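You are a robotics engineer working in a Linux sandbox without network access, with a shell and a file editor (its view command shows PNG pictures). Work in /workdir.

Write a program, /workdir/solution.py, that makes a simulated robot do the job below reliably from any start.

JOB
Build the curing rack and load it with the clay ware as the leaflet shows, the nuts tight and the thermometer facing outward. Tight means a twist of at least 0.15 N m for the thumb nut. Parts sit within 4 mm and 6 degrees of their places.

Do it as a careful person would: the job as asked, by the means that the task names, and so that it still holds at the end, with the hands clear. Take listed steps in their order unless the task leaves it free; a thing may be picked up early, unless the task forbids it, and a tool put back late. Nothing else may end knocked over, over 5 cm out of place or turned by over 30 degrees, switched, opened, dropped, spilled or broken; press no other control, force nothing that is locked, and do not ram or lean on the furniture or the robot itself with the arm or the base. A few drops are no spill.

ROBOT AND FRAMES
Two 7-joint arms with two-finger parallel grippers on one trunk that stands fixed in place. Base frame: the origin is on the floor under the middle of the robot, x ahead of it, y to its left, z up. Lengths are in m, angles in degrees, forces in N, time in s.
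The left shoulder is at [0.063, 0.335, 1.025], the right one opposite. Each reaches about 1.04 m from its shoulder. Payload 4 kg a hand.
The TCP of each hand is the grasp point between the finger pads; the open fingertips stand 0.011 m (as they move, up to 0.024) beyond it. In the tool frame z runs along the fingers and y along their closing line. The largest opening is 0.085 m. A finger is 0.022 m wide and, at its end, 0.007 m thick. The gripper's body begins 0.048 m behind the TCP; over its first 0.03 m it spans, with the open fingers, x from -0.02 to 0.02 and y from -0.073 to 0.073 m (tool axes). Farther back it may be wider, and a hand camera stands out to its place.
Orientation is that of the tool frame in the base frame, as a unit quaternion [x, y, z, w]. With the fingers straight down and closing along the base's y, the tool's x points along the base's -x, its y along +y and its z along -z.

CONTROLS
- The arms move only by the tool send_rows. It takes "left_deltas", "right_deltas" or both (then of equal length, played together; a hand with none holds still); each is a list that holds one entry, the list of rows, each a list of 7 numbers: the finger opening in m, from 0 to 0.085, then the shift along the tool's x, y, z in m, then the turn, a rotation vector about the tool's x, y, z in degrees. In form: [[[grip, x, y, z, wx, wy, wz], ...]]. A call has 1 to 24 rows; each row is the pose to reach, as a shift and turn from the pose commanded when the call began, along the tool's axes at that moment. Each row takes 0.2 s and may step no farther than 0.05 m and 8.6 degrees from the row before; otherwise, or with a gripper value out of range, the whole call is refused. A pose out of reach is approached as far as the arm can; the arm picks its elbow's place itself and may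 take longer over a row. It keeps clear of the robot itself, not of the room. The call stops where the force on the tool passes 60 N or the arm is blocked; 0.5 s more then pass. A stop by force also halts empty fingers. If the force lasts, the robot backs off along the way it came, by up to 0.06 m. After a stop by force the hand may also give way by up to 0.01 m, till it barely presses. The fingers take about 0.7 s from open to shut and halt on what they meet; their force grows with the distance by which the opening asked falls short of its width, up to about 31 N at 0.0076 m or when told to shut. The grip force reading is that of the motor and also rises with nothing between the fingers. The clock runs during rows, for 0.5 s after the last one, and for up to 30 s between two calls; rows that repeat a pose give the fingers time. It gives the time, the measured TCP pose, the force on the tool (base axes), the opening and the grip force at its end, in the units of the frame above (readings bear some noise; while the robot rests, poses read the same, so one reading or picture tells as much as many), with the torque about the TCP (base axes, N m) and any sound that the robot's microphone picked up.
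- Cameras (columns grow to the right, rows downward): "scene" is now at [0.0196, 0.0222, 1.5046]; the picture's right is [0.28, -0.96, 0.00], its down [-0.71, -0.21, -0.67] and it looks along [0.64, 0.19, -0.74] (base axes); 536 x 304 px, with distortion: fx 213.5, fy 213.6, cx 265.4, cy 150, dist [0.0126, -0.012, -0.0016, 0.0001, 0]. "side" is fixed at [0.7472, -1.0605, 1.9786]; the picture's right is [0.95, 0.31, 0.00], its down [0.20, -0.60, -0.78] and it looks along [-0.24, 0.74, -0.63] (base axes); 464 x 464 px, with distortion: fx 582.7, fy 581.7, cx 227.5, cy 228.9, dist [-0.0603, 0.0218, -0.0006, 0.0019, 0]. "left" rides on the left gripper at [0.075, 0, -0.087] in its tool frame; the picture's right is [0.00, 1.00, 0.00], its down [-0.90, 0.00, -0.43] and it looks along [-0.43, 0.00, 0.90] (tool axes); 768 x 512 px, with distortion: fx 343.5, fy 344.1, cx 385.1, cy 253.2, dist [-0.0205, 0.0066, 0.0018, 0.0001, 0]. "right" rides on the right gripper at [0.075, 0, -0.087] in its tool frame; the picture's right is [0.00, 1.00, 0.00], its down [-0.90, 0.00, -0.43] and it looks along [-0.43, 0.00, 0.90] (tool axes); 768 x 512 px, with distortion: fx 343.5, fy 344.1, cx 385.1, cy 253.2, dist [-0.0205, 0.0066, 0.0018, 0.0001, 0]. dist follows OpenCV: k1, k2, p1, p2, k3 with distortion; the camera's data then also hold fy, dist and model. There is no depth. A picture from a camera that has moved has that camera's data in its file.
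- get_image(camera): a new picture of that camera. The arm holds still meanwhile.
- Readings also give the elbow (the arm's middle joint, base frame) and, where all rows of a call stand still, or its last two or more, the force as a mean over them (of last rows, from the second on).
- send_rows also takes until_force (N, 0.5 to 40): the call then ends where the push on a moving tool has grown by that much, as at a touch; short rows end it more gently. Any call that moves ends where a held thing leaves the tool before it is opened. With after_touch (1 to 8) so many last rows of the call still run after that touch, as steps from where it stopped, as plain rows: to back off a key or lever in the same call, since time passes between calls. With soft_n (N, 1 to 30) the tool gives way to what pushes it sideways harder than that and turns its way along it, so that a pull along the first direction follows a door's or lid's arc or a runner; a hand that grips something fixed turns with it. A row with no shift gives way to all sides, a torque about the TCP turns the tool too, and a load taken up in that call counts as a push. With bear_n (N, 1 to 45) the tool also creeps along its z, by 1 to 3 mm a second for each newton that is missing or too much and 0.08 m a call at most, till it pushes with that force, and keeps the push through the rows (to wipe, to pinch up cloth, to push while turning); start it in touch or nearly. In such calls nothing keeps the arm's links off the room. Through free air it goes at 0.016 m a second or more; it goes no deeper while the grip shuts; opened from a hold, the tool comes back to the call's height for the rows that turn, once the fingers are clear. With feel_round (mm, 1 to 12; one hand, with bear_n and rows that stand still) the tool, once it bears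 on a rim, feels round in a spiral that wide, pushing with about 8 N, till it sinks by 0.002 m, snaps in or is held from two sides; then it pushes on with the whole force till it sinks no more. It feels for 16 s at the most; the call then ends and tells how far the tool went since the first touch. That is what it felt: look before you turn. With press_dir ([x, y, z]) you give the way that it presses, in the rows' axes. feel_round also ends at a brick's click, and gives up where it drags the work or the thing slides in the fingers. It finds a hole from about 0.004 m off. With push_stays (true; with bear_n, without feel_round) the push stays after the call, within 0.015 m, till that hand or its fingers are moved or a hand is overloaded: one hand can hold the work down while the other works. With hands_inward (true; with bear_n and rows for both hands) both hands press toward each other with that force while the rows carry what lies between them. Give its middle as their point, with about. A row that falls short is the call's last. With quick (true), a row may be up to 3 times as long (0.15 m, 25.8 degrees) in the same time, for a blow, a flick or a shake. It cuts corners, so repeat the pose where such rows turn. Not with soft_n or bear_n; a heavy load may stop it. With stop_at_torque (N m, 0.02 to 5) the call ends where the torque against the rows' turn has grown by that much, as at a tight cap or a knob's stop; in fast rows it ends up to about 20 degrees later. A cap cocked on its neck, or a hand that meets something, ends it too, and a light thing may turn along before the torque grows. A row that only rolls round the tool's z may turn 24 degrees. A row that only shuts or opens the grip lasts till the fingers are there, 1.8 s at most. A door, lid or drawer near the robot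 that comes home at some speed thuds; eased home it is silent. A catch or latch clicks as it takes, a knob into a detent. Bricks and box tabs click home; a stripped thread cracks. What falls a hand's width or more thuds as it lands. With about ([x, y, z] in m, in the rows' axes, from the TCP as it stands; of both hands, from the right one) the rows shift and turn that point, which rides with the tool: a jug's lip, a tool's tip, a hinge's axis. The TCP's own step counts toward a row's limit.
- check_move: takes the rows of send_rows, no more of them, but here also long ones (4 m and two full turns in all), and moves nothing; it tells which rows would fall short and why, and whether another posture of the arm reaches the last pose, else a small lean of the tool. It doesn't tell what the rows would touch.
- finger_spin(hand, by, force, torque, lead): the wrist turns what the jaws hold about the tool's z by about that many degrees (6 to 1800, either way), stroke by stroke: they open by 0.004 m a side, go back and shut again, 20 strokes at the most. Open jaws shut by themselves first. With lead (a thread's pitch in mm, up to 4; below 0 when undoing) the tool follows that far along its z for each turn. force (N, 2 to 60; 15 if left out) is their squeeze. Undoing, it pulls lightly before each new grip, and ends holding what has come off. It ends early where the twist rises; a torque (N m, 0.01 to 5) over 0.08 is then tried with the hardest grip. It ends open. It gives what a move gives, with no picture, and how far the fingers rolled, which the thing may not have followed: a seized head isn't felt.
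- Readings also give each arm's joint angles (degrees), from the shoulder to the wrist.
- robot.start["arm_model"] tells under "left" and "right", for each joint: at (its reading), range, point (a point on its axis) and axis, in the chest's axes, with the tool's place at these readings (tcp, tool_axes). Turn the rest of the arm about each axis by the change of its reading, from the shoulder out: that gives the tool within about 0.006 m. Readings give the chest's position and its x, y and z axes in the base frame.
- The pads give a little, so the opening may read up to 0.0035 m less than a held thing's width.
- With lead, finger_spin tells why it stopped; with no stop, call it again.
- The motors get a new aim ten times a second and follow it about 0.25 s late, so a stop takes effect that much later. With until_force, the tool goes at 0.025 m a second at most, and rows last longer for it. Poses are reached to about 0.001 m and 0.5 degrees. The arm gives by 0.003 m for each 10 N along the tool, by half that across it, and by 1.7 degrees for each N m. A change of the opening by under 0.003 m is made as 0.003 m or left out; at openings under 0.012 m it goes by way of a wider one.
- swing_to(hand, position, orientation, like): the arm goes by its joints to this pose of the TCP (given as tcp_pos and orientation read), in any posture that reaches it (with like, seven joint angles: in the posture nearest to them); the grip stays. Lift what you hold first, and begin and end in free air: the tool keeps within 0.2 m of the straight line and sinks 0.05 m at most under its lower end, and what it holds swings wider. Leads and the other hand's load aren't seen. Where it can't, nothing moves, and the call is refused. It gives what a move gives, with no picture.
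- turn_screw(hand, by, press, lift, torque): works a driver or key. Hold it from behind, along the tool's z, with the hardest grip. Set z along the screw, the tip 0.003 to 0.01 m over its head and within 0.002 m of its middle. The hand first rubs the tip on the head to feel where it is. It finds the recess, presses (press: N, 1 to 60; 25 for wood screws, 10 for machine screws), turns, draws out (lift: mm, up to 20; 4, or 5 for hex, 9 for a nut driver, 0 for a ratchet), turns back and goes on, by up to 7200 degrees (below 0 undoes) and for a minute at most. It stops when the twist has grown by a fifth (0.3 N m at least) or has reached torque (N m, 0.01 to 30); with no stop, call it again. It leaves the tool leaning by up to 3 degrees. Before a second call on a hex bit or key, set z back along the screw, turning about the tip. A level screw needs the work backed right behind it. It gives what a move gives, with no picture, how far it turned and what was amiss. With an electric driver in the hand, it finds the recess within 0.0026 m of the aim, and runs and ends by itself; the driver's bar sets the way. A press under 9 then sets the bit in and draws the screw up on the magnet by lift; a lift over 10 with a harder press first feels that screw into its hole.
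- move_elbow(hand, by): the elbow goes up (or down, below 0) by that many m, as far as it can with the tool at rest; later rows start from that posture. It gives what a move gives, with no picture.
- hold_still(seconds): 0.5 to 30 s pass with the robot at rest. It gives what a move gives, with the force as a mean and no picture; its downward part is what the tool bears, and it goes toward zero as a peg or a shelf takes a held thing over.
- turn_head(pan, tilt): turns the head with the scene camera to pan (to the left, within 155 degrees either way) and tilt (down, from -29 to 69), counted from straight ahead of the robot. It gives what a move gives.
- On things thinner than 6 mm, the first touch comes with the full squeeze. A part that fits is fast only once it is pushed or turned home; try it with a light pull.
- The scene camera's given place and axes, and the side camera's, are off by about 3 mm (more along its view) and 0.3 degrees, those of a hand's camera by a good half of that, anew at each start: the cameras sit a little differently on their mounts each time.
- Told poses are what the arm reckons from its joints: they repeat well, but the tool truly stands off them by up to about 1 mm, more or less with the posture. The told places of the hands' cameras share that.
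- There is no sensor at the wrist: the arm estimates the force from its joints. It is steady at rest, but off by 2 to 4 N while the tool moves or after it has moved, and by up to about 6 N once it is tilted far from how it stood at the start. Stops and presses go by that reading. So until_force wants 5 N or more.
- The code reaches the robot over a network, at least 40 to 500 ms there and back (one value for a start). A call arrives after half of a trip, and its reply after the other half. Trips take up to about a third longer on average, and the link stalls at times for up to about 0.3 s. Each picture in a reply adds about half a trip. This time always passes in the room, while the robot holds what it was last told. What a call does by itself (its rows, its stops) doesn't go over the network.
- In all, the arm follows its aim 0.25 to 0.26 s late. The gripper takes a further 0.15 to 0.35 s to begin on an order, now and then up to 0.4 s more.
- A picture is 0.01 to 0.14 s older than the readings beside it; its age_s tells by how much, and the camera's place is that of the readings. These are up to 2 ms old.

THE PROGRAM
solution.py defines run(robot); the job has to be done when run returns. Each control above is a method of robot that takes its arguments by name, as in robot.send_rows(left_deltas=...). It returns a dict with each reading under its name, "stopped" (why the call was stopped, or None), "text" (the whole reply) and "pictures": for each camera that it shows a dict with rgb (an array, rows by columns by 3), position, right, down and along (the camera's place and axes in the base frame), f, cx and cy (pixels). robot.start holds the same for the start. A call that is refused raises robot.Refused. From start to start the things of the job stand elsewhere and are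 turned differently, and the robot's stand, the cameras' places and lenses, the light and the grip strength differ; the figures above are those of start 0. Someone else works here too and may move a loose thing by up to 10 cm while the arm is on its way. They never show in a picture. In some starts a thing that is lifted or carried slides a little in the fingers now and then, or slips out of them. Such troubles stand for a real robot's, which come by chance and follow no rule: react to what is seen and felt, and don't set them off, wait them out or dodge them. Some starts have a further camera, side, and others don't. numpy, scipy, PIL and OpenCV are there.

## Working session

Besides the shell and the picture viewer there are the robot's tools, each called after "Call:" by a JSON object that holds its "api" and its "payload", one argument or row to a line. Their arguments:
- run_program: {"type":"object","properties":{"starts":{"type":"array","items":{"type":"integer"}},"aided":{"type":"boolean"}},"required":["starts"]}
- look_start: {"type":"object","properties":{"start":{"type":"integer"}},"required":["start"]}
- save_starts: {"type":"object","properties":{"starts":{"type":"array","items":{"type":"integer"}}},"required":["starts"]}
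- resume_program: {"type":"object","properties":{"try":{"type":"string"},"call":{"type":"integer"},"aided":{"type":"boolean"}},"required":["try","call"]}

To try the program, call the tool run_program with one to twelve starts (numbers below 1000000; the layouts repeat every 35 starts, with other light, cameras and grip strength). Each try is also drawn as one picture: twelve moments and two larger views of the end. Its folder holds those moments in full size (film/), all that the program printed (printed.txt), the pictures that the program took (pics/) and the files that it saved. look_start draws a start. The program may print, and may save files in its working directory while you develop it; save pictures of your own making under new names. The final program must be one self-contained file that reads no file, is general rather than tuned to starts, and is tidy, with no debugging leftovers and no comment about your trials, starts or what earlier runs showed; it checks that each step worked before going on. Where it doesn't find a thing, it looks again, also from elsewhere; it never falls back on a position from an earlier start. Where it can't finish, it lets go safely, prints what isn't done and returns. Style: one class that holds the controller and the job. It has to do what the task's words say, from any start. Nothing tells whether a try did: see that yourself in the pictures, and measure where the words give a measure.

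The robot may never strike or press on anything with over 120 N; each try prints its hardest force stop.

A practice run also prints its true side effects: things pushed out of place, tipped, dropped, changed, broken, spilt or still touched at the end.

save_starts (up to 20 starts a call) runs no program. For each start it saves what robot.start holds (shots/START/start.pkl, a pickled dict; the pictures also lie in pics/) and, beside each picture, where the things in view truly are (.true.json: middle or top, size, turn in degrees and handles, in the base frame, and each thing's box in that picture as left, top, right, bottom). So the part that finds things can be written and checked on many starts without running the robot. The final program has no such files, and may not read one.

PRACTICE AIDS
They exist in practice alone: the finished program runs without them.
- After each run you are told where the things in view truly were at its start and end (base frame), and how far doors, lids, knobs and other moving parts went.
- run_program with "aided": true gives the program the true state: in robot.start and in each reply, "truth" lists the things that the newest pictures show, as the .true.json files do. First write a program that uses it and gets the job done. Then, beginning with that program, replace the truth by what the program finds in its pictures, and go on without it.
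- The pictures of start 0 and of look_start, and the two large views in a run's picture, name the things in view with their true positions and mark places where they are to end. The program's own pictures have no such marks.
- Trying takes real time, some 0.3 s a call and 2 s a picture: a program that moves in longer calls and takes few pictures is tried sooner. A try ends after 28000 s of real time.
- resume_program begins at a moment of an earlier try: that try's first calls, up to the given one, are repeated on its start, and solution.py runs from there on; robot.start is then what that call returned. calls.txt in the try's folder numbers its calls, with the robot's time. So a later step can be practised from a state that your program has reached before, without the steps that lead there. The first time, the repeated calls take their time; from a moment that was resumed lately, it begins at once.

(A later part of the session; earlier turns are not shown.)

```bash
cd /workdir && sed -n 1,370p src/p4.py
```

```text
# ------------------------------------------------------------------------ job

LOOKOUTS = {"left": [(0.42, 0.12), (0.42, 0.46), (0.62, 0.46)], "right": [(0.42, -0.2), (0.6, -0.3)]}
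SEARCH_SPOTS = list(itertools.product((0.35, 0.6), (-0.45, -0.2, 0.05, 0.3, 0.55)))
STOCK = [(PAN, 1, "left"), (DECK, 1, "left"), (POT, 3, "right"), (BEAKER, 3, "right"), (NUT, 4, "right"),
         (POST, 4, "left"), (THERMOMETER, 1, "right")]
LIKELY, SURE, CLEAR = 0.75, 0.95, 1.3  # qualities of a fit: worth a closer look, seen, seen beyond mistake
TOUCH, PULL = 6.0, 14.0                # N
TIGHT = 0.2                            # N m, with a margin over what is asked
LEAD = 0.001 / 360                     # how far a nut sinks for each degree


class Job:
    """The controller and the job. A step that fails raises RuntimeError and is tried anew."""

    def __init__(self, robot):
        self.robot, self.state = robot, dict(robot.start)
        self.opening = {hand: 0.085 for hand in SIDES}
        self.mount = {hand: np.eye(4) for hand in SIDES}
        self.things, self.seats, self.load = [], [], None
        self.failed, self.vain_searches, self.earlier = [], 0, {}

    # -------------------------------------------------------------- controller

    def order(self, control, **arguments):
        """Calls a control and keeps its readings. Returns why it stopped, if it did."""
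        try:
            reply = getattr(self.robot, control)(**arguments)
        except self.robot.Refused as refusal:
            raise RuntimeError(f"{control} was refused: {refusal}") from refusal
        self.state.update(reply)
        if self.load:
            self.load.part.pose = self.tool(self.load.hand) @ inverse(self.load.grip)
        return reply["stopped"]

    def tool(self, hand):
        pose = shift(*self.state[hand + "_tcp_pos"])
        pose[:3, :3] = Rotation.from_quat(self.state[hand + "_orientation"]).as_matrix()
        return pose

    def is_free(self, hand):
        return not self.load or self.load.hand != hand

    def is_parked(self, hand):
        return norm(self.tool(hand)[:3, 3] - parking(hand)[:3, 3]) < 0.03

    def send(self, hand, rows, **options):
        return self.order("send_rows", **{hand + "_deltas": [np.asarray(rows, float).tolist()]}, **options)

    def follow(self, hand, path, **options):
        """Moves the tool through the poses. Returns why it stopped, if it did."""
        path = list(path)
        while path:
            back, last, rows = inverse(self.tool(hand)), np.zeros(6), []
            while path and len(rows) < 23 and norm(last[3:]) < 110:
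                pose = back @ path[0]
                step = np.r_[pose[:3, 3], rotation_vector(pose)] - last
                excess = max(norm(step[:3]) / 0.045, norm(step[3:]) / 8.4, 1)
                last = last + step / excess
                rows += [[self.opening[hand], *last]] * int(abs(step).max() > 1e-6 or not rows)
                path = path[1:] if excess == 1 else path
            stopped = self.send(hand, rows + rows[-1:] * (not path), **options)
            if stopped:
                return stopped
        return None

    def body(self, hand):
        """The hand and its load in the tool frame."""
        load = [] if self.is_free(hand) else [thing(self.load.part.kind, inverse(self.load.grip))]
        return hand_body(max(self.state[hand + "_width"], self.opening[hand])) + load

    def rise(self, hand, height, **options):
        start = self.tool(hand)
        goal = within_reach(hand, stand_off(start, self.body(hand), height, self.things))
        return self.follow(hand, glide(hand, start, goal, 0.012), **options)

    def touch(self, hand, depth):
        """Lowers the tool slowly, by depth at most. Tells whether it met something."""
        steps = np.linspace(0, -depth, int(np.clip(depth / 0.0015, 2, 23)) + 1)[1:]
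        return bool(self.follow(hand, [shift(z=z) @ self.tool(hand) for z in steps], until_force=TOUCH))

    def jaws(self, hand, opening):
        self.opening[hand] = opening
        self.send(hand, [[opening] + [0] * 6] * 2)

    def roll(self, hand, angle, axis, sink=0.0, **options):
        """Turns the hand clockwise about the upright through the axis point. Returns why it stopped, if it did."""
        start = self.tool(hand)
        if tilt_of(start) < 4:
            steps = np.linspace(0, 1, int(abs(angle) / (12 if options else 23)) + 2)[1:]
            rows = [[self.opening[hand], 0, 0, sink * t, 0, 0, angle * t] for t in steps]
            return self.send(hand, rows + rows[-1:], **options)
        steps = np.linspace(0, 1, int(abs(angle) / 7) + 2)[1:]
        return self.follow(hand, [shift(*axis[:2], -sink * t) @ turn(z=-angle * t) @ shift(*-axis[:2]) @ start
                                  for t in steps], **options)

    def swing(self, hand, goal):
        """Goes by the joints to a pose high above the counter, with the elbow up; where it can't, nothing moves."""
        with suppress(RuntimeError):
            self.order("swing_to", hand=hand, position=goal[:3, 3].tolist(), like=joint_angles(hand, goal).tolist(),
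                       orientation=Rotation.from_matrix(goal[:3, :3]).as_quat().tolist())

    def drive(self, hand, goal):
        """Goes to the goal over everything in the way, feeling ahead where it is tight. Tells whether it got there."""
        body, obstacles = self.body(hand), self.besides([self.load.part] if self.load else [])
        start, end = (stand_off(pose, body, 0, obstacles) for pose in (self.tool(hand), goal))
        low = not self.is_free(hand) and self.load.part.kind is not DECK and self.load.part.kind is not POST
        room, path = route(hand, start, end, body, obstacles, low)
        stopped = self.follow(hand, [start, *path, within_reach(hand, end), within_reach(hand, goal)],
                              **({"until_force": PULL} if room < 0.002 else {}))
        self.check_load()
        if stopped:
            raise RuntimeError(f"the {hand} arm was stopped on its way: {stopped}")
        miss = inverse(self.tool(hand)) @ within_reach(hand, goal)
        return norm(miss[:3, 3]) < 0.008 and norm(rotation_vector(miss)) < 3

    def move(self, hand, goal):
        """Brings the tool to the goal. A swing on the way sets the arm's posture right."""
        far = norm(goal[:2, 3] - self.tool(hand)[:2, 3]) > 0.15 or abs(self.state[hand + "_joint angles"][2]) > 40
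        if not (far and self.is_free(hand)) and self.drive(hand, goal):
            return
        self.drive(hand, aloft(hand, self.tool(hand)))
        self.swing(hand, aloft(hand, goal))
        if not self.drive(hand, goal):
            raise RuntimeError(f"the {hand} arm doesn't reach its goal")

    def travel(self, hand, goal):
        """Brings the tool to the goal, with the other arm put aside."""
        for other in SIDES:
            if other != hand and not self.is_parked(other):
                self.move(other, parking(other))
        self.move(hand, goal)

    def holds(self):
        return abs(self.state[self.load.hand + "_width"] - self.load.part.kind.width) < 0.007

    def check_load(self):
        if self.load and not self.holds():
            raise RuntimeError(f"the {self.load.part.kind.name} is not in the fingers as it should be")

    def picture(self, camera):
        return self.robot.get_image(camera=camera)["pictures"][camera]

    def look(self, hand):
        return make_view(self.picture(hand), self.state[hand + "_width"], self.mount[hand])

    def look_down(self, x, y):
        """A view from high above a place, by the nearest free hand."""
        hand = min(filter(self.is_free, SIDES), key=lambda one: norm(wrist_of(one, overlook(x, y))))
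        self.opening[hand] = 0.085
        self.travel(hand, within_reach(hand, overlook(x, y)))
        return self.look(hand)

    def look_at(self, part, suits=lambda way: True):
        """A close view of a part by a free hand, from a direction that suits."""
        options = [(strain(hand, tool) + self.is_parked(hand), hand, tool) for hand in filter(self.is_free, SIDES)
                   for tool in viewpoints(hand, part) if suits((tool @ CAMERA)[:3, 3] - middle_of(part))]
        for cost, hand, tool in sorted(options, key=lambda option: option[0]):
            if cost < np.inf and crowding(tool, POT, self.things, 0.01) < np.inf \
                    and not blindness(tool, middle_of(part), 0, self.besides(self.family(part))):
                self.opening[hand] = 0.085
                self.travel(hand, tool)
                return self.look(hand)
        return None

    # ------------------------------------------------------------ what is where

    def every(self, kind_of):
        return [part for part in self.things if part.kind is kind_of]

    def besides(self, parts):
        return [other for other in self.things if all(other is not part for part in parts)]

    def family(self, part):
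        """The part and all that is joined with it."""
        def root(one):
            return root(one.base) if one.base else one
        return [part] + [other for other in self.besides([part]) if root(other) is root(part)]

    def displace(self, part, motion):
        for member in self.family(part):
            member.pose = motion @ member.pose

    def survey(self):
        """Calibrates the hands' cameras and finds all parts."""
        for hand in SIDES:
            self.swing(hand, parking(hand))
        scene, views = make_view(self.picture("scene")), {}
        for hand, lookouts in LOOKOUTS.items():
            pictures = []
            for x, y in lookouts:
                self.travel(hand, overlook(x, y))
                pictures.append(self.picture(hand))
            self.mount[hand] = camera_mount([make_view(picture) for picture in pictures])
            views[hand] = [make_view(picture, 0.085, self.mount[hand]) for picture in pictures]
        self.things += find_leaflet(scene, views["left"] + views["right"])
        missing = []
        for kind_of, number, side in STOCK:
            number -= self.collect(views[side], kind_of, number, SURE)
            number -= self.collect(views["left"] + views["right"], kind_of, number, LIKELY) if number else 0
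            missing += [thing(kind_of, shift(0.6, 0.35 * SIDES[side])) for _ in range(number)]
        for part in missing:
            self.things.append(part)
            self.seek(part)

    def collect(self, views, kind_of, number, least):
        """Adds up to so many parts of a kind that the views show standing. Returns their number."""
        pose = shift(z=COUNTER if kind_of is PAN else BOARD)
        group = [thing(one, pose) for one in (kind_of, kind_of.holder) if one]
        rated = find(views, group, self.things, number)[:number]
        found = [moved(group, motion) for rating, motion in rated if rating > least]
        for parts in found:
            parts[0].base = parts[1] if kind_of.holder else None
            self.things += parts
        return len(found)

    def levels(self, part):
        """The heights on which a part may stand at its place."""
        if part.base:
            return [BOARD]
        hosts = [host for host in self.every(PAN) + self.every(DECK) if not is_large(part) and is_over(part, host)]
        levels = [host.pose[2, 3] + (FLOOR if host.kind is PAN else PLATE) for host in hosts] or [COUNTER, BOARD]
        return levels + [lowest(part)] * int(min(abs(lowest(part) - level) for level in levels) > 0.008)

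    def examine(self, views, part, tumbled=False):
        """Measures a part that rests about where it is known to be. Tells whether it is there."""
        group = self.family(part)
        result = at_rest(views, group, self.besides(group), self.levels(part), tumbled)
        part.quality = result.quality
        if result.quality < SURE or result.share < 0.25:
            return False
        self.displace(part, result.motion)
        if is_fallen(part):
            part.pose = shift(z=max(COUNTER - lowest(part), 0)) @ part.pose
        if part.kind is THERMOMETER and dial_side(views[-1], part) < 0:
            part.pose = part.pose @ turn(z=180)
        return True

    def inspect(self, part, views=()):
        """Examines a part closely from two directions, of which one may be given. Tells whether it is there."""
        def is_new(way):
            axis = part.pose[:3, 2] * (part.kind is POST and part.pose[2, 2] < 0.99)
            ways = [one - axis * (axis @ one) for one in (way, views[0].eye - middle_of(part))]
            return angle_between(*ways) > 28

        views = list(views) or [self.look_at(part)]
        if views[0] is None or not self.examine(views, part, True):
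            return False
        second = self.look_at(part, is_new)
        return second is None or self.examine(views + [second], part, True)

    def memorise(self, kind_of):
        """Takes pictures over the way that the parts of a kind will go, so that a lost one shows as a change."""
        stock, rack = np.mean([part.pose[:2, 3] for part in self.every(kind_of)], 0), self.every(PAN)[0].pose[:2, 3]
        spots = [tuple(stock + share * (rack - stock) - (0.06, 0)) for share in (0.3, 0.85)]
        self.earlier[kind_of.name] = {spot: self.look_down(*spot) for spot in spots}

    def seek(self, part):
        """Searches for a part from above, first around where it was, and makes sure of it from close by."""
        def promise(rating, pose):
            if any(norm(carry(pose - other, part.kind.middle))[0] < 0.015 for other in ruled_out):
                return 0.0
            return rating + (novelty(compared, thing(part.kind, pose)) - min(norm(pose[:2, 3] - last), 0.3)) / 2

        def is_found():
            twins = [other for other in self.every(part.kind) if other is not part]
            return self.inspect(part) and part.quality + 0.3 * novelty(compared, part) > CLEAR \
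                and clearance([part], twins) > -0.005

        def pursue(least, number):
            for _ in range(number):
                rating, pose = max(leads, key=lambda lead: promise(*lead), default=(0.0, nowhere))
                if promise(rating, pose) > least:
                    ruled_out.append(pose)
                    self.displace(part, pose @ inverse(part.pose))
                    if is_found():
                        return True
                    self.displace(part, nowhere @ inverse(part.pose))
            return False

        if part.kind is not PAN:
            part.base = None
        last, leads, ruled_out, compared = middle_of(part)[:2], [], [], []
        nowhere = shift(*last) @ turn(z=heading(part.pose))
        self.displace(part, nowhere @ inverse(part.pose))
        for spot, earlier in self.earlier.get(part.kind.name, {}).items():
            compared.append(self.look_down(*spot))
            compared[-1].changed = changes(compared[-1], earlier)
            leads += self.candidates(compared[-1], part)
        if pursue(SURE, 3):
            return
        spots = sorted(SEARCH_SPOTS, key=lambda spot: norm(last - spot - (0.1, 0)))
        for spot in [(max(last[0] - 0.08, 0.3), last[1])] + spots:
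            leads += self.candidates(self.look_down(*spot), part)
            if pursue(SURE, 3):
                return
        if not pursue(0.6, 6):
            self.vain_searches += 1
            raise RuntimeError(f"the {part.kind.name} can't be found")

    def candidates(self, view, part):
        """The rated poses in which a view from above may show a lost part: on the counter or on the deck."""
        group, rated = self.family(part), propped(view, part) if part.kind is DECK else []
        decks = [deck for deck in self.every(DECK) if not is_large(part)]
        others = self.besides(group) + [thing(BRASS, deck.pose) for deck in decks]
        for deck, stance in itertools.product([None] + decks, [np.eye(4)] + part.kind.lying + part.kind.aslant):
            floor = deck.pose[2, 3] + PLATE if deck else COUNTER if part.kind is PAN else BOARD
            known = [other for other in others if middle_of(other)[2] > floor - 0.02]
            stance = shift(z=floor) @ stance
            rated += [(rating, motion @ stance) for rating, motion in
                      find([view], moved(group, stance @ inverse(part.pose)), known, 1, [deck.kind] if deck else [PAN])
                      if not deck or is_over(thing(part.kind, motion @ stance), deck)]
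        return [(rating, pose) for rating, pose in rated if middle_of(thing(part.kind, pose))[0] > COUNTER_EDGE]

    def level_of(self, seat):
        """The height of a seat as the rack's build gives it, which is surer than a picture's."""
        return place_of(seat)[2, 3] + COUNTER - self.every(PAN)[0].pose[2, 3]

    def measure_seat(self, view, seat):
        """Measures the rack around a seat. Tells whether it is there."""
        self.displace(seat.host, shift(z=self.level_of(seat) - place_of(seat)[2, 3]))
        guides = [seat.host] + (self.every(POST) if seat.kind is DECK else [])
        result = locate(view, guides, self.besides(guides), 0.012, 4)
        if result.quality < SURE:
            return False
        self.displace(seat.host, result.motion)
        close = fit([view], guides, self.besides(guides), [0.002, 0.002, 0.0005, 0, 0, 0.5], (2, 2),
                    shift(*place_of(seat)[:3, 3]), 1.0 if seat.kind is DECK else 0.05)
        self.displace(seat.host, close.motion)
        return True

    def measure_load(self, view):
        """Measures how the held part sits in the fingers."""
        load = self.load
        load.part.pose = view.tool @ inverse(load.first_grip)
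        load.part.pose = in_hand(view, load.part) @ load.part.pose
        if load.part.kind is THERMOMETER:
            load.part.pose = stem_swing(view, load.part) @ load.part.pose
        load.grip = inverse(load.part.pose) @ view.tool

    def read_dial(self, part):
        """Looks at one of the thermometer's flat sides, to learn which is the face."""
        view = self.look_at(part, lambda way: abs(way @ part.pose[:3, 1]) > 0.55 * norm(way))
        if view is None or not self.examine([view], part):
            self.seek(part)
            raise RuntimeError("the thermometer was not where it was expected")

    # ----------------------------------------------------------------- planning

    def free_spots(self, part):
        """Places on the counter in front of the robot where the part can be set down for a while, the best first."""
        spots = [shift(x, y, COUNTER) for x in (0.33, 0.28) for y in (0, -0.08, 0.08, -0.16, 0.16)]
        return sorted(spots, key=lambda spot: -min(clearance([thing(POT, spot)], self.besides([part])), 0.04))[:4]

    def next_move(self, seat):
        """The part to take next for a seat, and the transfer: to the seat, or to a spot on the way."""
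        goal = place_of(seat)
        loose = [part for part in self.every(seat.kind) if all(part is not other.part for other in self.seats)]
        part = min(loose, key=lambda one: min(10 * norm(one.pose[:2, 3] - goal[:2, 3]), one.pose[0, 3]))
        for _ in range(2):
            spots = [] if is_large(part) else self.free_spots(part)
            plan = plan_relay(part, goal, spots, self.besides([part]), self.failed)
            if plan.cost < np.inf:
                return part, plan, plan.goal is goal
            if not self.inspect(part):
                self.seek(part)
        return *self.make_room(part), False

    def make_room(self, part):
        """The pot or beaker that keeps the hands from a part, and the transfer that puts it aside."""
```

```bash
cd /workdir && sed -n 370,723p src/p4.py
```

```text
        """The pot or beaker that keeps the hands from a part, and the transfer that puts it aside."""
        for other in sorted(self.every(POT) + self.every(BEAKER), key=lambda one: gap(one, part)):
            if other is not part and gap(other, part) < 0.03:
                spot = max(self.free_spots(other), key=lambda one: abs(one[1, 3]))
                plan = plan_transfer(other, spot, self.besides([other]), self.failed)
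                if plan.cost < np.inf:
                    for seat in self.seats:
                        if seat.part is other:
                            seat.part, seat.done, other.base = None, False, None
                    return other, plan
        raise RuntimeError(f"no hand can bring the {part.kind.name} to its seat")

    # ------------------------------------------------------------- manipulation

    def pick(self, part, hand, grip):
        """Takes the part. Tells whether it could be taken as planned."""
        def feasible():
            grasp = grasp_on(part, grip)
            return norm(rotation_vector(inverse(planned) @ grasp)) < 30 and strain(hand, grasp) < np.inf \
                and crowding(grasp, kind_of, self.besides([part]), 0) < np.inf

        kind_of, planned = part.kind, grasp_on(part, grip)
        hover = stand_off(planned, hand_body(kind_of.opening), kind_of.hover, self.things)
        self.opening[hand] = kind_of.opening
        self.failed.append((hand, planned))
        self.travel(hand, hover)
        first = self.look(hand)
        if not self.examine([first], part):
            self.seek(part)
            return False
        if not feasible():
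            return False
        grasp = grasp_on(part, grip)
        self.follow(hand, [shift(*0.75 * (hover - planned)[:3, 3]) @ grasp])
        for tolerance in (0.001, 0.001, 0.003):
            stopped = self.follow(hand, [grasp], until_force=TOUCH + 2)
            view, group = self.look(hand), self.family(part)
            if not part.base and not is_large(part):
                self.examine([first, view], part)
            freedom = [0.002, 0.002, 0.0004, 0, 0, yaw_step(part) / 8]
            result = fit([view], group, self.besides(group), freedom, (8, 5, 3, 2, 2))
            if result.quality < 0.8:
                break
            self.displace(part, result.motion)
            error = inverse(view.tool) @ grasp_on(part, grip)
            if norm(error[:3, 3]) < tolerance:
                self.lift(part, hand, grasp_on(part, grip), error)
                self.failed.clear()
                return True
            if stopped or not feasible():
                break
            grasp = self.tool(hand) @ error
        self.rise(hand, kind_of.hover)
        if stopped:
            self.check_neighbours(part)
        return False

    def check_neighbours(self, part):
        """Makes sure that the loose parts around a part are where they are known to be."""
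        view = self.look_down(part.pose[0, 3] - 0.08, part.pose[1, 3])
        for other in self.besides([part]):
            loose = not other.base and other.kind.lying and norm(other.pose[:2, 3] - part.pose[:2, 3]) < 0.2
            if loose and not self.examine([view], other) and not self.inspect(other):
                self.seek(other)

    def lift(self, part, hand, grasp, error):
        """Shuts the fingers, which stand off the grasp by the error, and draws the part up."""
        self.jaws(hand, 0.0)
        centred = shift(error[0, 3], 0, error[2, 3])
        if not part.kind.holder:
            centred[:3, :3] = error[:3, :3]
        grip = inverse(part.pose) @ grasp @ inverse(centred)
        self.load, part.base = Record(part=part, hand=hand, grip=grip, first_grip=grip, origin=part.pose), None
        self.check_load()
        stopped = self.rise(hand, POST.hover if part.kind is POST else part.kind.entry + 0.012, until_force=PULL)
        self.check_load()
        if stopped:
            self.release()
            raise RuntimeError(f"the {part.kind.name} is stuck")

    def release(self):
        """Opens the fingers and draws the hand up clear of the part."""
        part, hand = self.load.part, self.load.hand
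        self.load = None
        self.jaws(hand, part.kind.opening)
        self.rise(hand, part.kind.hover)

    def set_down(self, goal):
        """Leaves the held part resting in a pose."""
        hand = self.load.hand
        self.travel(hand, shift(z=0.02) @ goal @ self.load.grip)
        self.measure_load(self.look(hand))
        self.follow(hand, [shift(z=0.012) @ goal @ self.load.grip])
        self.touch(hand, 0.025)
        self.release()

    def align(self, seat, spin):
        """Brings the held part just above its seat, by sight. The first look is from aside, to tell the two apart."""
        part, hand = self.load.part, self.load.hand

        def goal(height):
            return shift(z=part.kind.entry + height) @ place_of(seat) @ spin

        height, aside = (0.04, 0.016) if part.kind.holder else (0.02, 0.0)
        self.travel(hand, goal(height) @ self.load.grip @ shift(y=aside))
        for looks in range(5):
            view = self.look(hand)
            if is_large(part) or not looks:
                self.measure_load(view)
            if seat.kind is not DECK and not self.measure_seat(view, seat):
                self.seek(self.every(PAN)[0])
                raise RuntimeError("the rack was not where it was expected")
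            foot, target = part.pose[:3, 3], goal(0.003)
            offset, angles = target[:3, 3] - foot, rotation_vector(target @ inverse(part.pose))
            miss = max(norm(offset[:2]), np.radians(norm(angles)) * (0.15 if is_large(part) else 0.02))
            if offset[2] > -0.003 and miss < part.kind.play:
                return
            gain = 0.6 if norm(offset) < 0.0015 and looks else 1.0
            step = gain * offset * [1, 1, offset[2] > 0]
            above = shift(*(foot + step)) @ turn(*gain * angles) @ shift(*-foot) @ self.tool(hand)
            self.follow(hand, [above] * (1 + (miss > 0.003)) + [shift(z=min(offset[2], 0)) @ above])
            self.check_load()

    def insert(self, seat, spin):
        """Lowers the held part until its seat has caught it, feeling for that at places all around if need be."""
        part, hand, entry = self.load.part, self.load.hand, seat.kind.entry

        def proud():
            return part.pose[2, 3] - self.level_of(seat)

        for rings, spacing, yaw in ((1, 2.0, 0), (2, 1.7, 30), (3, 1.9, 0)):
            self.align(seat, spin)
            above = self.tool(hand)
            for offset in honeycomb(rings, spacing * part.kind.play, heading(above) + yaw):
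                if offset.any():
                    self.follow(hand, [shift(*offset) @ above])
                self.touch(hand, proud() + 0.01)
                self.check_load()
                if 0.003 < proud() < entry - 0.006 and part.kind is not DECK:
                    self.touch(hand, proud() + 0.01)
                height = proud()
                if -0.003 < height < max(entry - 0.006, 0.0022 if part.kind is NUT else 0.0036):
                    return
                self.rise(hand, above[2, 3] - self.tool(hand)[2, 3])
                if height < 0 and part.kind is not NUT:
                    break
        raise RuntimeError(f"the {part.kind.name} doesn't go into its seat")

    def stroke(self, seat, angle, sink=0.0, **options):
        """Grips a nut, turns it and goes back open. Returns why the turn stopped, if it did."""
        nut, hand, start = seat.part, seat.hand, self.tool(seat.hand)
        self.jaws(hand, 0.0)
        if abs(self.state[hand + "_width"] - NUT.width) > 0.004:
            self.give_up(seat)
        stopped = self.roll(hand, angle, nut.pose[:3, 3], sink, **options)
        nut.pose = shift(z=-sink) @ nut.pose
        self.jaws(hand, NUT.opening)
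        self.roll(hand, 20 - (heading(start @ inverse(self.tool(hand))) + 20) % 360, nut.pose[:3, 3])
        return stopped

    def give_up(self, seat):
        """Lets go of a nut that is not on its thread, so that it can be fitted anew."""
        self.jaws(seat.hand, NUT.opening)
        self.rise(seat.hand, NUT.hover)
        seat.part.base, seat.part = None, None
        raise RuntimeError("the nut has not caught its thread")

    def screw_down(self, seat):
        """Turns the nut, which is between the fingers and on its stud, until it is tight.

        That takes three signs: it has had its thread's turns, it is seen to sink no more, and it is felt to resist."""
        def sunk():
            return seat.top - seat.part.pose[2, 3]

        for turned in range(0, 1800, seat.stroke):
            if sunk() > 0.0012:
                break
            self.stroke(seat, seat.stroke, bear_n=5, press_dir=(-self.tool(seat.hand)[2, :3]).tolist())
            self.centre_on(seat)
        else:
            self.give_up(seat)
        for turned in range(2 * seat.stroke, 4400, 2 * seat.stroke):
            before = sunk()
            for _ in range(2):
                self.stroke(seat, seat.stroke, np.clip(THREAD - sunk(), 0, LEAD * seat.stroke))
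            self.centre_on(seat)
            stalled = LEAD * turned > THREAD + 0.0002 and sunk() > 0.004 and sunk() - before < LEAD * seat.stroke
            if stalled and self.stroke(seat, 60, stop_at_torque=TIGHT):
                seat.done = True
                break
        self.rise(seat.hand, NUT.hover)

    def centre_on(self, seat):
        """Measures a nut on its stud and brings the open fingers to their place around it."""
        nut, view = seat.part, self.look(seat.hand)
        starts = [shift(z=self.level_of(seat) - depth - nut.pose[2, 3]) for depth in np.linspace(0, THREAD, 4)]
        result = best_of(fit([view], [nut], [], [0.002] * 3 + [0] * 3, (8, 5, 3, 2, 2), start=one) for one in starts)
        if result.quality > SURE:
            nut.pose = result.motion @ nut.pose
            seat.top = max(seat.top, nut.pose[2, 3])
            offset = (grasp_on(nut, seat.grip) - view.tool)[:3, 3]
            if 0.0006 < norm(offset) < 0.008:
                self.follow(seat.hand, [shift(*0.8 * offset) @ self.tool(seat.hand)], until_force=TOUCH + 2)

    def return_to_nut(self, seat):
        """Brings the open fingers around a nut that is on its stud but not yet tight."""
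        self.opening[seat.hand] = NUT.opening
        self.travel(seat.hand, shift(z=NUT.hover) @ grasp_on(seat.part, seat.grip))
        self.measure_seat(self.look(seat.hand), seat)
        self.follow(seat.hand, [grasp_on(seat.part, seat.grip)], until_force=TOUCH + 2)
        self.centre_on(seat)

    def fill(self, seat):
        """One attempt to bring a part to its seat and to finish it there."""
        if seat.part:
            self.return_to_nut(seat)
            self.screw_down(seat)
            return
        if seat.kind.holder and seat.kind.name not in self.earlier:
            self.memorise(seat.kind)
        if seat.kind is THERMOMETER:
            self.read_dial(self.every(THERMOMETER)[0])
        part, plan, direct = self.next_move(seat)
        hand = plan.hand
        if seat.kind is DECK and part.pose[2, 3] < BOARD + 0.01:
            self.opening[hand] = 0.085
            above = shift(*-plan.grip[:2, 3], 0.11) @ plan.grip @ shift(x=0.05)
            self.travel(hand, within_reach(hand, place_of(seat) @ above))
            if not self.measure_seat(self.look(hand), seat):
                self.seek(seat.host)
                return
        if seat.kind is NUT and direct:
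            grip = inverse(part.pose) @ grasp_on(part, plan.grip)
            seat.stroke = plan_strokes(hand, plan.goal, grip, self.besides([part]))[2]
        fallen = is_fallen(part)
        if not self.pick(part, hand, plan.grip):
            return
        if not direct:
            self.set_down(plan.goal @ plan.spin)
            if fallen and not self.inspect(part):
                self.seek(part)
            return
        self.insert(seat, plan.spin)
        if seat.kind is NUT:
            self.load, part.base = None, seat.host
            part.pose = shift(*(part.pose - place_of(seat))[:3, 3]) @ place_of(seat)
            seat.part, seat.hand, seat.grip, seat.top = part, hand, plan.spin @ plan.grip, 0.0
            self.screw_down(seat)
        else:
            self.release()
            self.confirm(seat, part, self.look(hand))

    def confirm(self, seat, part, view):
        """Notes the part as seated if it is seen so."""
        if seat.kind is not DECK:
            self.measure_seat(view, seat)
        if not (self.examine([view], part) if yaw_step(part) else self.inspect(part, [view])):
            self.seek(part)
        error = inverse(place_of(seat)) @ part.pose
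        askew = min(norm(rotation_vector(error @ spin)) for spin in part.kind.spins)
        if norm(error[:2, 3]) < 0.0035 and error[2, 3] < 0.003 and angle_between(error[:3, 2], UP) < 1 and askew < 60:
            seat.part, seat.done, part.base, part.pose = part, True, seat.host, place_of(seat)

    def review(self, kinds):
        """Looks whether the seated parts of these kinds are still in their seats."""
        pan = self.every(PAN)[0]
        view = self.look_down(pan.pose[0, 3] - 0.06, pan.pose[1, 3])
        for seat in self.seats:
            if seat.done and any(seat.kind is one for one in kinds) and self.measure_seat(view, seat):
                part = seat.part
                result = locate(view, [part], self.besides([part]), 0.004)
                if result.share > 0.5 and (result.quality < LIKELY or displacement(part, result.motion) > 0.004):
                    seat.part, seat.done, part.base = None, False, None
                    self.confirm(seat, part, self.look_at(part) or view)

    def empty_hand(self):
        """Puts a held part safely down. Returns the part if it isn't known where it has ended up."""
        part, hand, origin = self.load.part, self.load.hand, self.load.origin
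        if self.holds():
            spots = [origin] * (not part.kind.holder) + self.free_spots(part)[:1]
            obstacles = self.besides([part])
            plans = [(*plan_release(hand, part.kind, self.load.grip, spot, obstacles), spot) for spot in spots]
            cost, spin, spot = min(plans + [(np.inf, np.eye(4), origin)], key=lambda plan: plan[0])
            with suppress(RuntimeError):
                self.set_down(spot @ spin)
                return None
        if self.load and self.state[hand + "_width"] > 0.004:
            start = self.tool(hand)
            self.follow(hand, glide(hand, start, shift(z=COUNTER - start[2, 3]) @ start, 0.005), until_force=TOUCH)
        if self.load:
            self.release()
        return part

    # ---------------------------------------------------------------------- job

    def lay_out_seats(self):
        """Lists the seats in the leaflet's order; within a step, the farthest from the arm comes first."""
        pan, deck = self.every(PAN)[0], self.every(DECK)[0]
        facing = turn(z=0 if pan.pose[:3, 1] @ wrist_of("right", pan.pose @ DOWN) > 0 else 180)
        on_posts = shift(z=FLOOR + SHOULDER) @ facing
        steps = [(POT, pan, "right", [shift(x, 0, FLOOR) for x in RINGS]),
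                 (POST, pan, "left", [shift(x, y, FLOOR) for x, y in CORNERS]),
                 (DECK, pan, "left", [on_posts]),
                 (NUT, deck, "right", [shift(x, y, PLATE + THREAD) for x, y in CORNERS]),
                 (BEAKER, deck, "right", [shift(x, 0, PLATE) for x in RINGS]),
                 (THERMOMETER, deck, "right", [BRASS_SOCKET])]
        for kind_of, host, hand, offsets in steps:
            frame = pan.pose if host is pan else pan.pose @ on_posts
            offsets.sort(key=lambda offset: -norm(wrist_of(hand, frame @ offset @ DOWN)))
            self.seats += [Record(kind=kind_of, host=host, offset=offset, part=None, done=False) for offset in offsets]

    def complete(self, seats):
        """Fills the seats one after the other."""
        for seat in seats:
            for _ in range(14):
                if seat.done or self.vain_searches > 1:
                    break
                try:
                    lost = self.load and self.empty_hand()
                    if lost:
                        self.seek(lost)
                    self.fill(seat)
                except RuntimeError as trouble:
                    print(f"trying again: {trouble}")
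            if not seat.done:
                raise RuntimeError(f"a {seat.kind.name} can't be fitted")

    def build(self):
        lower = [seat for seat in self.seats if seat.kind is POT or seat.kind is POST]
        for seats, loose in ((lower, [POT]), (self.seats, [BEAKER, THERMOMETER])):
            if not all(seat.done for seat in seats):
                self.complete(seats)
                self.review(loose)
                self.complete(seats)

    def run(self):
        try:
            self.survey()
            self.lay_out_seats()
            self.build()
        except RuntimeError as trouble:
            left = [seat.kind.name for seat in self.seats if not seat.done]
            print(f"not done: {trouble}; still to be fitted: {', '.join(left) if self.seats else 'everything'}")
        finally:
            with suppress(RuntimeError):
                if self.load:
                    self.empty_hand()
            for hand in SIDES:
                with suppress(RuntimeError):
                    self.move(hand, parking(hand))


def run(robot):
    Job(robot).run()
```

```bash
cd /workdir && ls && ls dev && cat dev/hooks.py && cat dev/rp.py && cat dev/r9.py && cat dev/r2.py dev/r3.py dev/r4.py && cat mk.sh
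```

```text
dev
mk.sh
pics
runs
shots
solution.py
src
src_v1
src_v10
src_v2
src_v3
src_v4
src_v5
src_v6
src_v7
src_v8
src_v9
start0
E.npy
a.png
all.txt
b.png
ba.py
base.py
c.png
c1.py
c2.py
c3.py
cam.py
d.png
d1.txt
dry.py
ds.py
e1.py
e2.py
e3.py
e4.py
e5.py
e6.py
e7.py
e8.py
e9.py
ef.py
fcal.py
hooks.py
jt.py
jumps.py
k1.py
k1.txt
k2.py
k3.py
k4.py
k4.txt
lib.py
m1.py
m2.py
m3.py
m4.py
mkres.py
n1.py
n10.py
n2.py
n3.py
n4.py
n5.py
n6.py
n7.py
n8.py
n9.py
o1.txt
o2.txt
q1.py
q10.py
q11.py
q12.py
q2.py
q3.py
q4.py
q5.py
q6.py
q7.py
q8.py
q9.py
r1.py
r2.pkl
r2.py
r3.py
r4.py
r5.py
r6.py
r7.py
r8.py
r9.py
res.py
rp.py
scenes0.png
scenes1.png
scenes2.png
sheet.py
show.py
slides.py
sol038.txt
sub.py
t1.py
t2.py
t3.py
t4.py
t5.py
t6.py
t7.py
t8.py
t9.py
truth.py
u1.py
u2.py
u3.py
u4.py
u5.py
u6.py
u7.py
vis.py
w1.py
w2.py
w3.py
w4.py
x1.py
x2.py
x3.py
x4.py
x5.py
x6.py
x7.py
x8.py
x_007_start14_left.npy
x_007_start14_right.npy
x_007_start2_left.npy
x_007_start2_right.npy
xl0.npy


# ---- development hooks
import pickle, time, traceback
np.set_printoptions(precision=4, suppress=True, linewidth=200)
LOG = open("log.txt", "w", buffering=1)
NAMES = {'pan': 'blue oven pan', 'pot': 'little clay pot', 'beaker': 'clay beaker', 'post': 'square post', 'deck': 'upper deck', 'nut': 'thumb nut', 'thermometer': 'oven thermometer'}
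DEV = Record(truth=[], pics=0, calls=0, depth=0, t0=time.process_time(), job=None, stop=None)
def say(*a):
    print(f"{DEV.job.state['clock']:7.1f} c{DEV.calls:<4d}" + ' ' * DEV.depth, *a, file=LOG)
def brief(p):
    m = middle_of(p)
    return f"{p.kind.name}({m[0]:.4f},{m[1]:.4f},{m[2]:.4f} y{heading(p.pose):.1f} t{angle_between(p.pose[:3, 2], UP):.1f})"
def versus(p):
    L = [t for t in DEV.truth if t['name'] == NAMES.get(p.kind.name)]
    if not L:
        return brief(p)
    t = min(L, key=lambda t: norm(middle_of(p) - t['centre']))
    e = (middle_of(p) - t['centre']) * 1000
    per = 360 / p.kind.symmetry
    return brief(p) + f" err[{e[0]:.1f},{e[1]:.1f},{e[2]:.1f}" + (f" y{(heading(p.pose) - t['yaw'] + per / 2) % per - per / 2:.1f}" if per > 20 else '') + f" T{t['tilt']}]"
def wrap(name, show=None):
    inner = getattr(Job, name)
    def outer(self, *a, **k):
        DEV.job = self
        if show is None:
            say(name, *[brief(x) if hasattr(x, 'pose') else x for x in a if hasattr(x, 'pose') or isinstance(x, str)])
        DEV.depth += 1
        try:
            r = inner(self, *a, **k)
        except Exception as e:
            DEV.depth -= 1
            if not getattr(e, 'told', 0):
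                say('!!', name, repr(e)); e.told = 1
            raise
        DEV.depth -= 1
        if show:
            text = show(self, r, *a, **k)
            if text: say(name, text)
        return r
    setattr(Job, name, outer)
def show_order(self, r, control, **k):
    DEV.calls += 1
    hand = k.get('hand') or ('left' if 'left_deltas' in k else 'right')
    opts = ' '.join(f"{a[:8]}={b}" for a, b in k.items() if not a.endswith('deltas') and a not in ('position', 'orientation', 'like', 'press_dir'))
    heard = self.state.pop('heard', None)
    if (opts and control != 'swing_to') or r or heard:
        s = self.state
        r = r and r.split(':', 1)[-1].split(';')[0][:50]
        return f"{opts} ->{r} {heard or ''} z{s[hand + '_tcp_pos'][2]} F{s[hand + '_ft_force']} w{s[hand + '_width']}"
def picture(self, camera):
    r = self.robot.get_image(camera=camera)
    DEV.calls += 1; DEV.pics += 1
    old, DEV.truth = DEV.truth, r.get('truth', [])
    p = r['pictures'][camera]
    cv2.imwrite(f"v{DEV.pics:03d}.jpg", p['rgb'][..., 2::-1], [cv2.IMWRITE_JPEG_QUALITY, 98, cv2.IMWRITE_JPEG_SAMPLING_FACTOR, cv2.IMWRITE_JPEG_SAMPLING_FACTOR_444])
    index = {id(t): i for i, t in enumerate(self.things)}
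    pickle.dump(dict(pic={k: v for k, v in p.items() if k != 'rgb'}, truth=DEV.truth, camera=camera, call=DEV.calls, mount=self.mount.get(camera),
                     state={k: v for k, v in self.state.items() if k not in ('pictures', 'text', 'truth')}, **snapshot(self)), open(f"v{DEV.pics:03d}.pkl", 'wb'))
    return p
def snapshot(self):
    index = {id(t): i for i, t in enumerate(self.things)}
    return dict(things=[([n for n, k in globals().items() if k is t.kind][0], t.pose, index.get(id(t.base))) for t in self.things],
                seats=[(s.kind.name.upper(), index[id(s.host)], s.offset, index.get(id(s.part)), {k: v for k, v in vars(s).items() if k in ('done', 'hand', 'grip', 'stroke', 'top')}) for s in self.seats],
                mounts=self.mount, opening=self.opening,
                load=self.load and (index[id(self.load.part)], self.load.hand, self.load.grip, self.load.first_grip, self.load.origin))
Job.picture = picture
_fit = fit
def fit(*a, **k):
    r = _fit(*a, **k); DEV.fits.append(r)
    return r
DEV.fits = []
def _keep(name):
    inner = globals()[name]
    def outer(*a, **k):
        DEV.fits = []
        r = inner(*a, **k); setattr(DEV, name, r); setattr(DEV, name + '_fits', DEV.fits)
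        return r
    globals()[name] = outer
for name in ('at_rest', 'locate', 'in_hand', 'dial_side'):
    _keep(name)
for name in ('pick', 'set_down', 'seek', 'empty_hand', 'inspect', 'check_neighbours', 'review', 'return_to_nut'):
    wrap(name)
wrap('order', show_order)
wrap('survey', lambda self, r: ' '.join(brief(p) for p in self.things if p.kind.name in ('pan', 'deck', 'leaflet', 'thermometer')))
wrap('examine', lambda self, r, views, part, *a, **k: f"v{DEV.pics}x{len(views)} {'' if r else 'NOT '}{versus(part)} q{DEV.at_rest.quality:.2f} s{DEV.at_rest.share:.2f}" + (f" dial{getattr(DEV, 'dial_side', '')}" if part.kind is THERMOMETER else ''))
wrap('measure_seat', lambda self, r, view, seat: f"v{DEV.pics} {'' if r else 'NOT '}{versus(seat.host)} q{DEV.locate.quality:.2f}")
wrap('measure_load', lambda self, r, view: f"v{DEV.pics} {'SLID ' if DEV.in_hand is not DEV.in_hand_fits[0].motion else ''}{versus(self.load.part)} q{DEV.in_hand_fits[0].quality:.2f}/{max(f.quality for f in DEV.in_hand_fits):.2f} in{((inverse(self.load.grip) @ np.r_[self.load.part.kind.middle, 1])[:3] * 1000).round(1)}")
wrap('drive', lambda self, r, hand, goal: not r and f"MISS {hand} {(inverse(self.tool(hand)) @ goal)[:3, 3].round(3)} j{self.state[hand + '_joint angles']}")
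wrap('next_move', lambda self, r, seat: f"{r[1].hand} cost{r[1].cost:.1f} pitch{np.degrees(np.arctan2(r[1].grip[2, 0], -r[1].grip[2, 2])):.0f} {'direct' if r[2] else brief(thing(r[0].kind, r[1].goal))}")
wrap('candidates', lambda self, r, view, part: f"v{DEV.pics} " + ' '.join(f"{q:.2f}" + brief(thing(part.kind, p)) for q, p in sorted(r, key=lambda x: -x[0])[:4]))
wrap('look_at', lambda self, r, part, *a: r is None and f"NONE {brief(part)}")
wrap('centre_on', lambda self, r, seat: f"v{DEV.pics} {versus(seat.part)} sunk{(seat.top - seat.part.pose[2, 3]) * 1000:.1f} q{max(f.quality for f in DEV.fits[-4:]):.2f}")
wrap('lift', lambda self, r, part, hand, grasp, error: f"v{DEV.pics} e{(error[:3, 3] * 1000).round(1)} w{self.state[hand + '_width']} F{self.state[hand + '_gripper_force']} tilt{angle_between(grasp[:3, 2], -UP):.0f} {hand}")
def show_fill(self, r, seat):
    pickle.dump(snapshot(self), open(f"s{DEV.calls:04d}.pkl", 'wb'))
    return f"{'SEATED' if seat.done else 'OPEN'} {seat.kind.name} cpu {time.process_time() - DEV.t0:.0f}"
wrap('fill', show_fill)
_run = run
def run(robot):
    try:
        _run(robot)
    except Exception:
        print(traceback.format_exc()[-1500:]); print(traceback.format_exc(), file=LOG)
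    print('end', DEV.job.state['clock'], 'pics', DEV.pics, 'cpu', round(time.process_time() - DEV.t0))
import sys,glob,pickle,time,os
exec(open('/workdir/src/p1.py').read()+open('/workdir/src/p2.py').read()+open('/workdir/src/p3.py').read()+open('/workdir/src/p4.py').read())
np.set_printoptions(precision=4,suppress=True,linewidth=170)
KINDS={'blue oven pan':PAN,'little clay pot':POT,'clay beaker':BEAKER,'square post':POST,'upper deck':DECK,'thumb nut':NUT,'oven thermometer':THERMOMETER}
def truths(truth):
    L=[]
    for t in truth:
        k=KINDS.get(t['name'])
        if k is None: continue
        p=thing(k,shift(*t['centre'])@turn(z=t['yaw'])@shift(*-k.middle)); p.t=t; L.append(p)
    return L
def rp(run,n):
    """view, record"""
    base=f'/workdir/runs/{run}/v{n:03d}'
    d=Record(**pickle.load(open(base+'.pkl','rb')))
    pic=dict(d.pic,rgb=cv2.imread(base+'.jpg')[...,::-1])
    hand=d.camera
    v=make_view(pic,d.state[hand+'_width'],d.mount) if hand in SIDES else make_view(pic)
    d.parts=[thing(globals()[n],p) for n,p,b in d.things]
    for t,(n,p,b) in zip(d.parts,d.things): t.base=None if b is None else d.parts[b]
    d.true=truths(d.truth); d.picture=pic
    return v,d
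def count(run): return len(glob.glob(f'/workdir/runs/{run}/v*.pkl'))
def paint(v,P=None,z=1,im=None,col=(0,255,0),g=.7):
    if im is None: im=cv2.resize((255*(v.rgb/255)**g).clip(0,255).astype(np.uint8),None,fx=z,fy=z,interpolation=cv2.INTER_CUBIC)
    if P is not None:
        for p in (project(v,P)+.5)*z-.5: cv2.circle(im,tuple(np.round(p).astype(int).tolist()),1 if z>1 else 0,col,-1)
    return im
def crop(v,im,P,z,m=20):
    q=project(v,P); a=np.clip(q.min(0)-m,0,[767,511]).astype(int); b=np.clip(q.max(0)+m,0,[767,511]).astype(int)
    return im[a[1]*z:b[1]*z,a[0]*z:b[0]*z]
def tile(ims,W=1500):
    rows=[];cur=[];w=0
    for im in ims:
        if cur and w+im.shape[1]>W: rows.append(cur);cur=[];w=0
        cur.append(im);w+=im.shape[1]+4
    rows.append(cur)
    H=sum(max(i.shape[0] for i in r)+4 for r in rows); W=max(sum(i.shape[1]+4 for i in r) for r in rows)
    out=np.zeros((H,W,3),np.uint8);y=0
    for r in rows:
        x=0
        for i in r: out[y:y+i.shape[0],x:x+i.shape[1]]=i;x+=i.shape[1]+4
        y+=max(i.shape[0] for i in r)+4
    return out
def save(im,f='a'): cv2.imwrite(f'/workdir/dev/{f}.png',im[...,::-1])
import json
def raw(run,n):
    f=glob.glob(f'/workdir/runs/{run}/pics/{int(n):03d}_*.png')[0]
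    return dict(json.load(open(f[:-3]+'json')),rgb=cv2.imread(f)[...,::-1].copy())
def raws(run): return sorted((int(b.split('_')[0]),b.split('_')[1][:-4]) for b in map(os.path.basename,glob.glob(f'/workdir/runs/{run}/pics/*.png')) if b[:3]!='000')
def mount_of(run,hand): return camera_mount([make_view(raw(run,n)) for n,h in raws(run) if h==hand][:3 if hand=='left' else 2]) if False else camera_mount([make_view(raw(run,n)) for n in [n for n,h in raws(run) if h==hand][:3 if hand=='left' else 2]])
from rp import *
run='041_start114'; M=mount_of(run,'left'); ims=[]
grip=POST.grips[1]
for n in (140,143,149,174,178):
    v=make_view(raw(run,n),.0141,M); p=thing(POST,v.tool@inverse(grip))
    q=moved([p],in_hand(v,p))[0]; rel=inverse(p.pose)@q.pose
    print(n,'tool tilt',round(tilt_of(v.tool),1),'z',v.tool[2,3].round(4),'foot',q.pose[:3,3],'rel pad',(carry(rel,.06*UP)[0]-.06*UP)*1000,rotation_vector(rel).round(1))
    im=paint(v,visible_edges(v,[q],[])[0],3); im=paint(v,visible_edges(v,[p],[])[0],3,im,(255,0,0))
    ims.append(im[220*3:420*3,335*3:435*3])
save(tile(ims,1700),'b')
from rp import *
import re
cases=[]
for lg in sorted(glob.glob('/workdir/runs/0[23]*/log.txt')):
    run=lg.split('/')[-2]
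    for l in open(lg):
        m=re.search(r'measure_load v(\d+) (SLID )?(\w+)\(.*err\[([^ \]]*)',l)
        if m: cases.append((run,int(m[1]),m[3],bool(m[2]),m[4]))
from collections import Counter
print(Counter((c[2],c[3]) for c in cases))
for c in cases:
    if c[2]!='deck' and (c[3] or max(abs(float(x)) for x in c[4].split(','))>2.5): print(c)
pickle.dump(cases,open('r2.pkl','wb'))
from rp import *
cases=[c for c in pickle.load(open('r2.pkl','rb')) if c[2]=='post']
seen=set(); sel=[]
for c in cases:
    if c[3] or int(c[0][:3])>=28 and (c[0],c[1]-1) not in seen: sel.append(c)
    seen.add((c[0],c[1]))
def in_hand2(view, part):
    def merit(result):
        eye = carry(inverse(result.motion @ part.pose), view.eye)[0]
        edge_on = part.kind is POST and abs(eye[:2]).max() < POST.width / 2 + 0.002
        slide = norm(carry(result.motion - np.eye(4), carry(part.pose, part.kind.points))).max()
        return result.quality - min(25 * slide, 0.3) - 0.3 * edge_on
    pivot = view.tool @ shift(z=fingertip(part.kind.width) - 0.01)
    firm = fit([view], [part], [], [0.0006, 0.0004, 0.0006, 0.3, 0.7, 0.3], (4, 3, 2, 2), pivot)
    pitches = [pivot @ turn(y=pitch) @ inverse(pivot) for pitch in ((0, -3, 3) if is_large(part) else (0, -5, 5, -10, 10, -16, 16))]
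    slips = pitches + sightings(view, [part], pitches, 0.014, 12, 1.5, [], plane=view.tool @ turn(x=90))
    if part.kind is POST:
        for drop in (0.012,0.024,0.036):
            P=[pivot @ turn(y=pitch) @ inverse(pivot) @ shift(z=-drop) for pitch in range(-15,16,3)]
            slips += sightings(view, [part], P, 0.007, 6, 1.5, [], plane=view.tool @ turn(x=90))
    loose = max((fit([view], [part], [], [0.002, 0.0004, 0.002, 0.5, 3, 1], (8, 5, 3, 2, 2) if i<7 else (3,2,2), pivot, start=slip)
                 for i,slip in enumerate(slips)), key=merit)
    return (loose if is_large(part) or merit(loose) > merit(firm) + 0.16 else firm).motion
import copy
E0=POST.edges.copy(); E1=np.vstack([E0,rectangle(0.0138,0.0138,shift(z=SHOULDER),0.003)])
part=int(sys.argv[1]); print(len(sel))
for c in sel[part::2]:
    try: v,d=rp(c[0],c[1])
    except Exception as e: continue
    if not d.load or len(d.load)<4: continue
    p=d.parts[d.load[0]]; p.pose=v.tool@inverse(d.load[3])
    T=[t for t in d.true if t.kind is POST]
    t=min(T,key=lambda t:norm(middle_of(t)-middle_of(p)))
    out=f"{c[0]} {c[1]} T{t.t['tilt']} slid{(inverse(v.tool)[:3,:3]@(middle_of(t)-middle_of(p))*1000).round(0)}"; bad=0
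    for f,E in ((in_hand,E0),(in_hand2,E0),(in_hand2,E1)):
        POST.edges=E
        q=moved([p],f(v,p))[0]; e=(middle_of(q)-middle_of(t))*1000; a=angle_between(q.pose[:3,2],UP)
        out+=f" | {e.round(1)} t{a:.1f}"; bad|=norm(e)>2.5 or abs(a-t.t['tilt'])>1.5
    if bad or c[3]: print(out,flush=True)
from rp import *
src=open('/tmp/p2_old.py').read(); exec(src[src.index('def in_hand'):src.index('def stem_swing')].replace('def in_hand','def in_hand0'),sys.modules['rp'].__dict__)
from rp import in_hand0
cases=[c for c in pickle.load(open('r2.pkl','rb')) if int(c[0][:3])>=28 and (c[3] or c[2]=='post' or c[1]%3==0)]
for c in cases[int(sys.argv[1])::2]:
    v,d=rp(c[0],c[1])
    if not d.load or len(d.load)<4: continue
    p=d.parts[d.load[0]]; p.pose=v.tool@inverse(d.load[3])
    T=[t for t in d.true if t.kind is p.kind]
    if not T: continue
    t=min(T,key=lambda t:norm(middle_of(t)-middle_of(p)))
    out=f"{c[0]} {c[1]} {c[2]} T{t.t['tilt']}"; Q=[]
    for f in (in_hand0,in_hand):
        q=moved([p],f(v,p))[0]; e=(middle_of(q)-middle_of(t))*1000; a=angle_between(q.pose[:3,2],UP); Q.append(q.pose[:3,3])
        out+=f" | {e.round(1)} t{a:.1f}"
    if norm(Q[0]-Q[1])>.0007: print(out,flush=True)
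print(len(cases))
#!/bin/bash
cd /workdir; cat src/p1.py src/p2.py src/p3.py src/p4.py > solution.py
for f in "$@"; do cat dev/$f.py >> solution.py; done
python3 -c "import ast;ast.parse(open('solution.py').read())"
```

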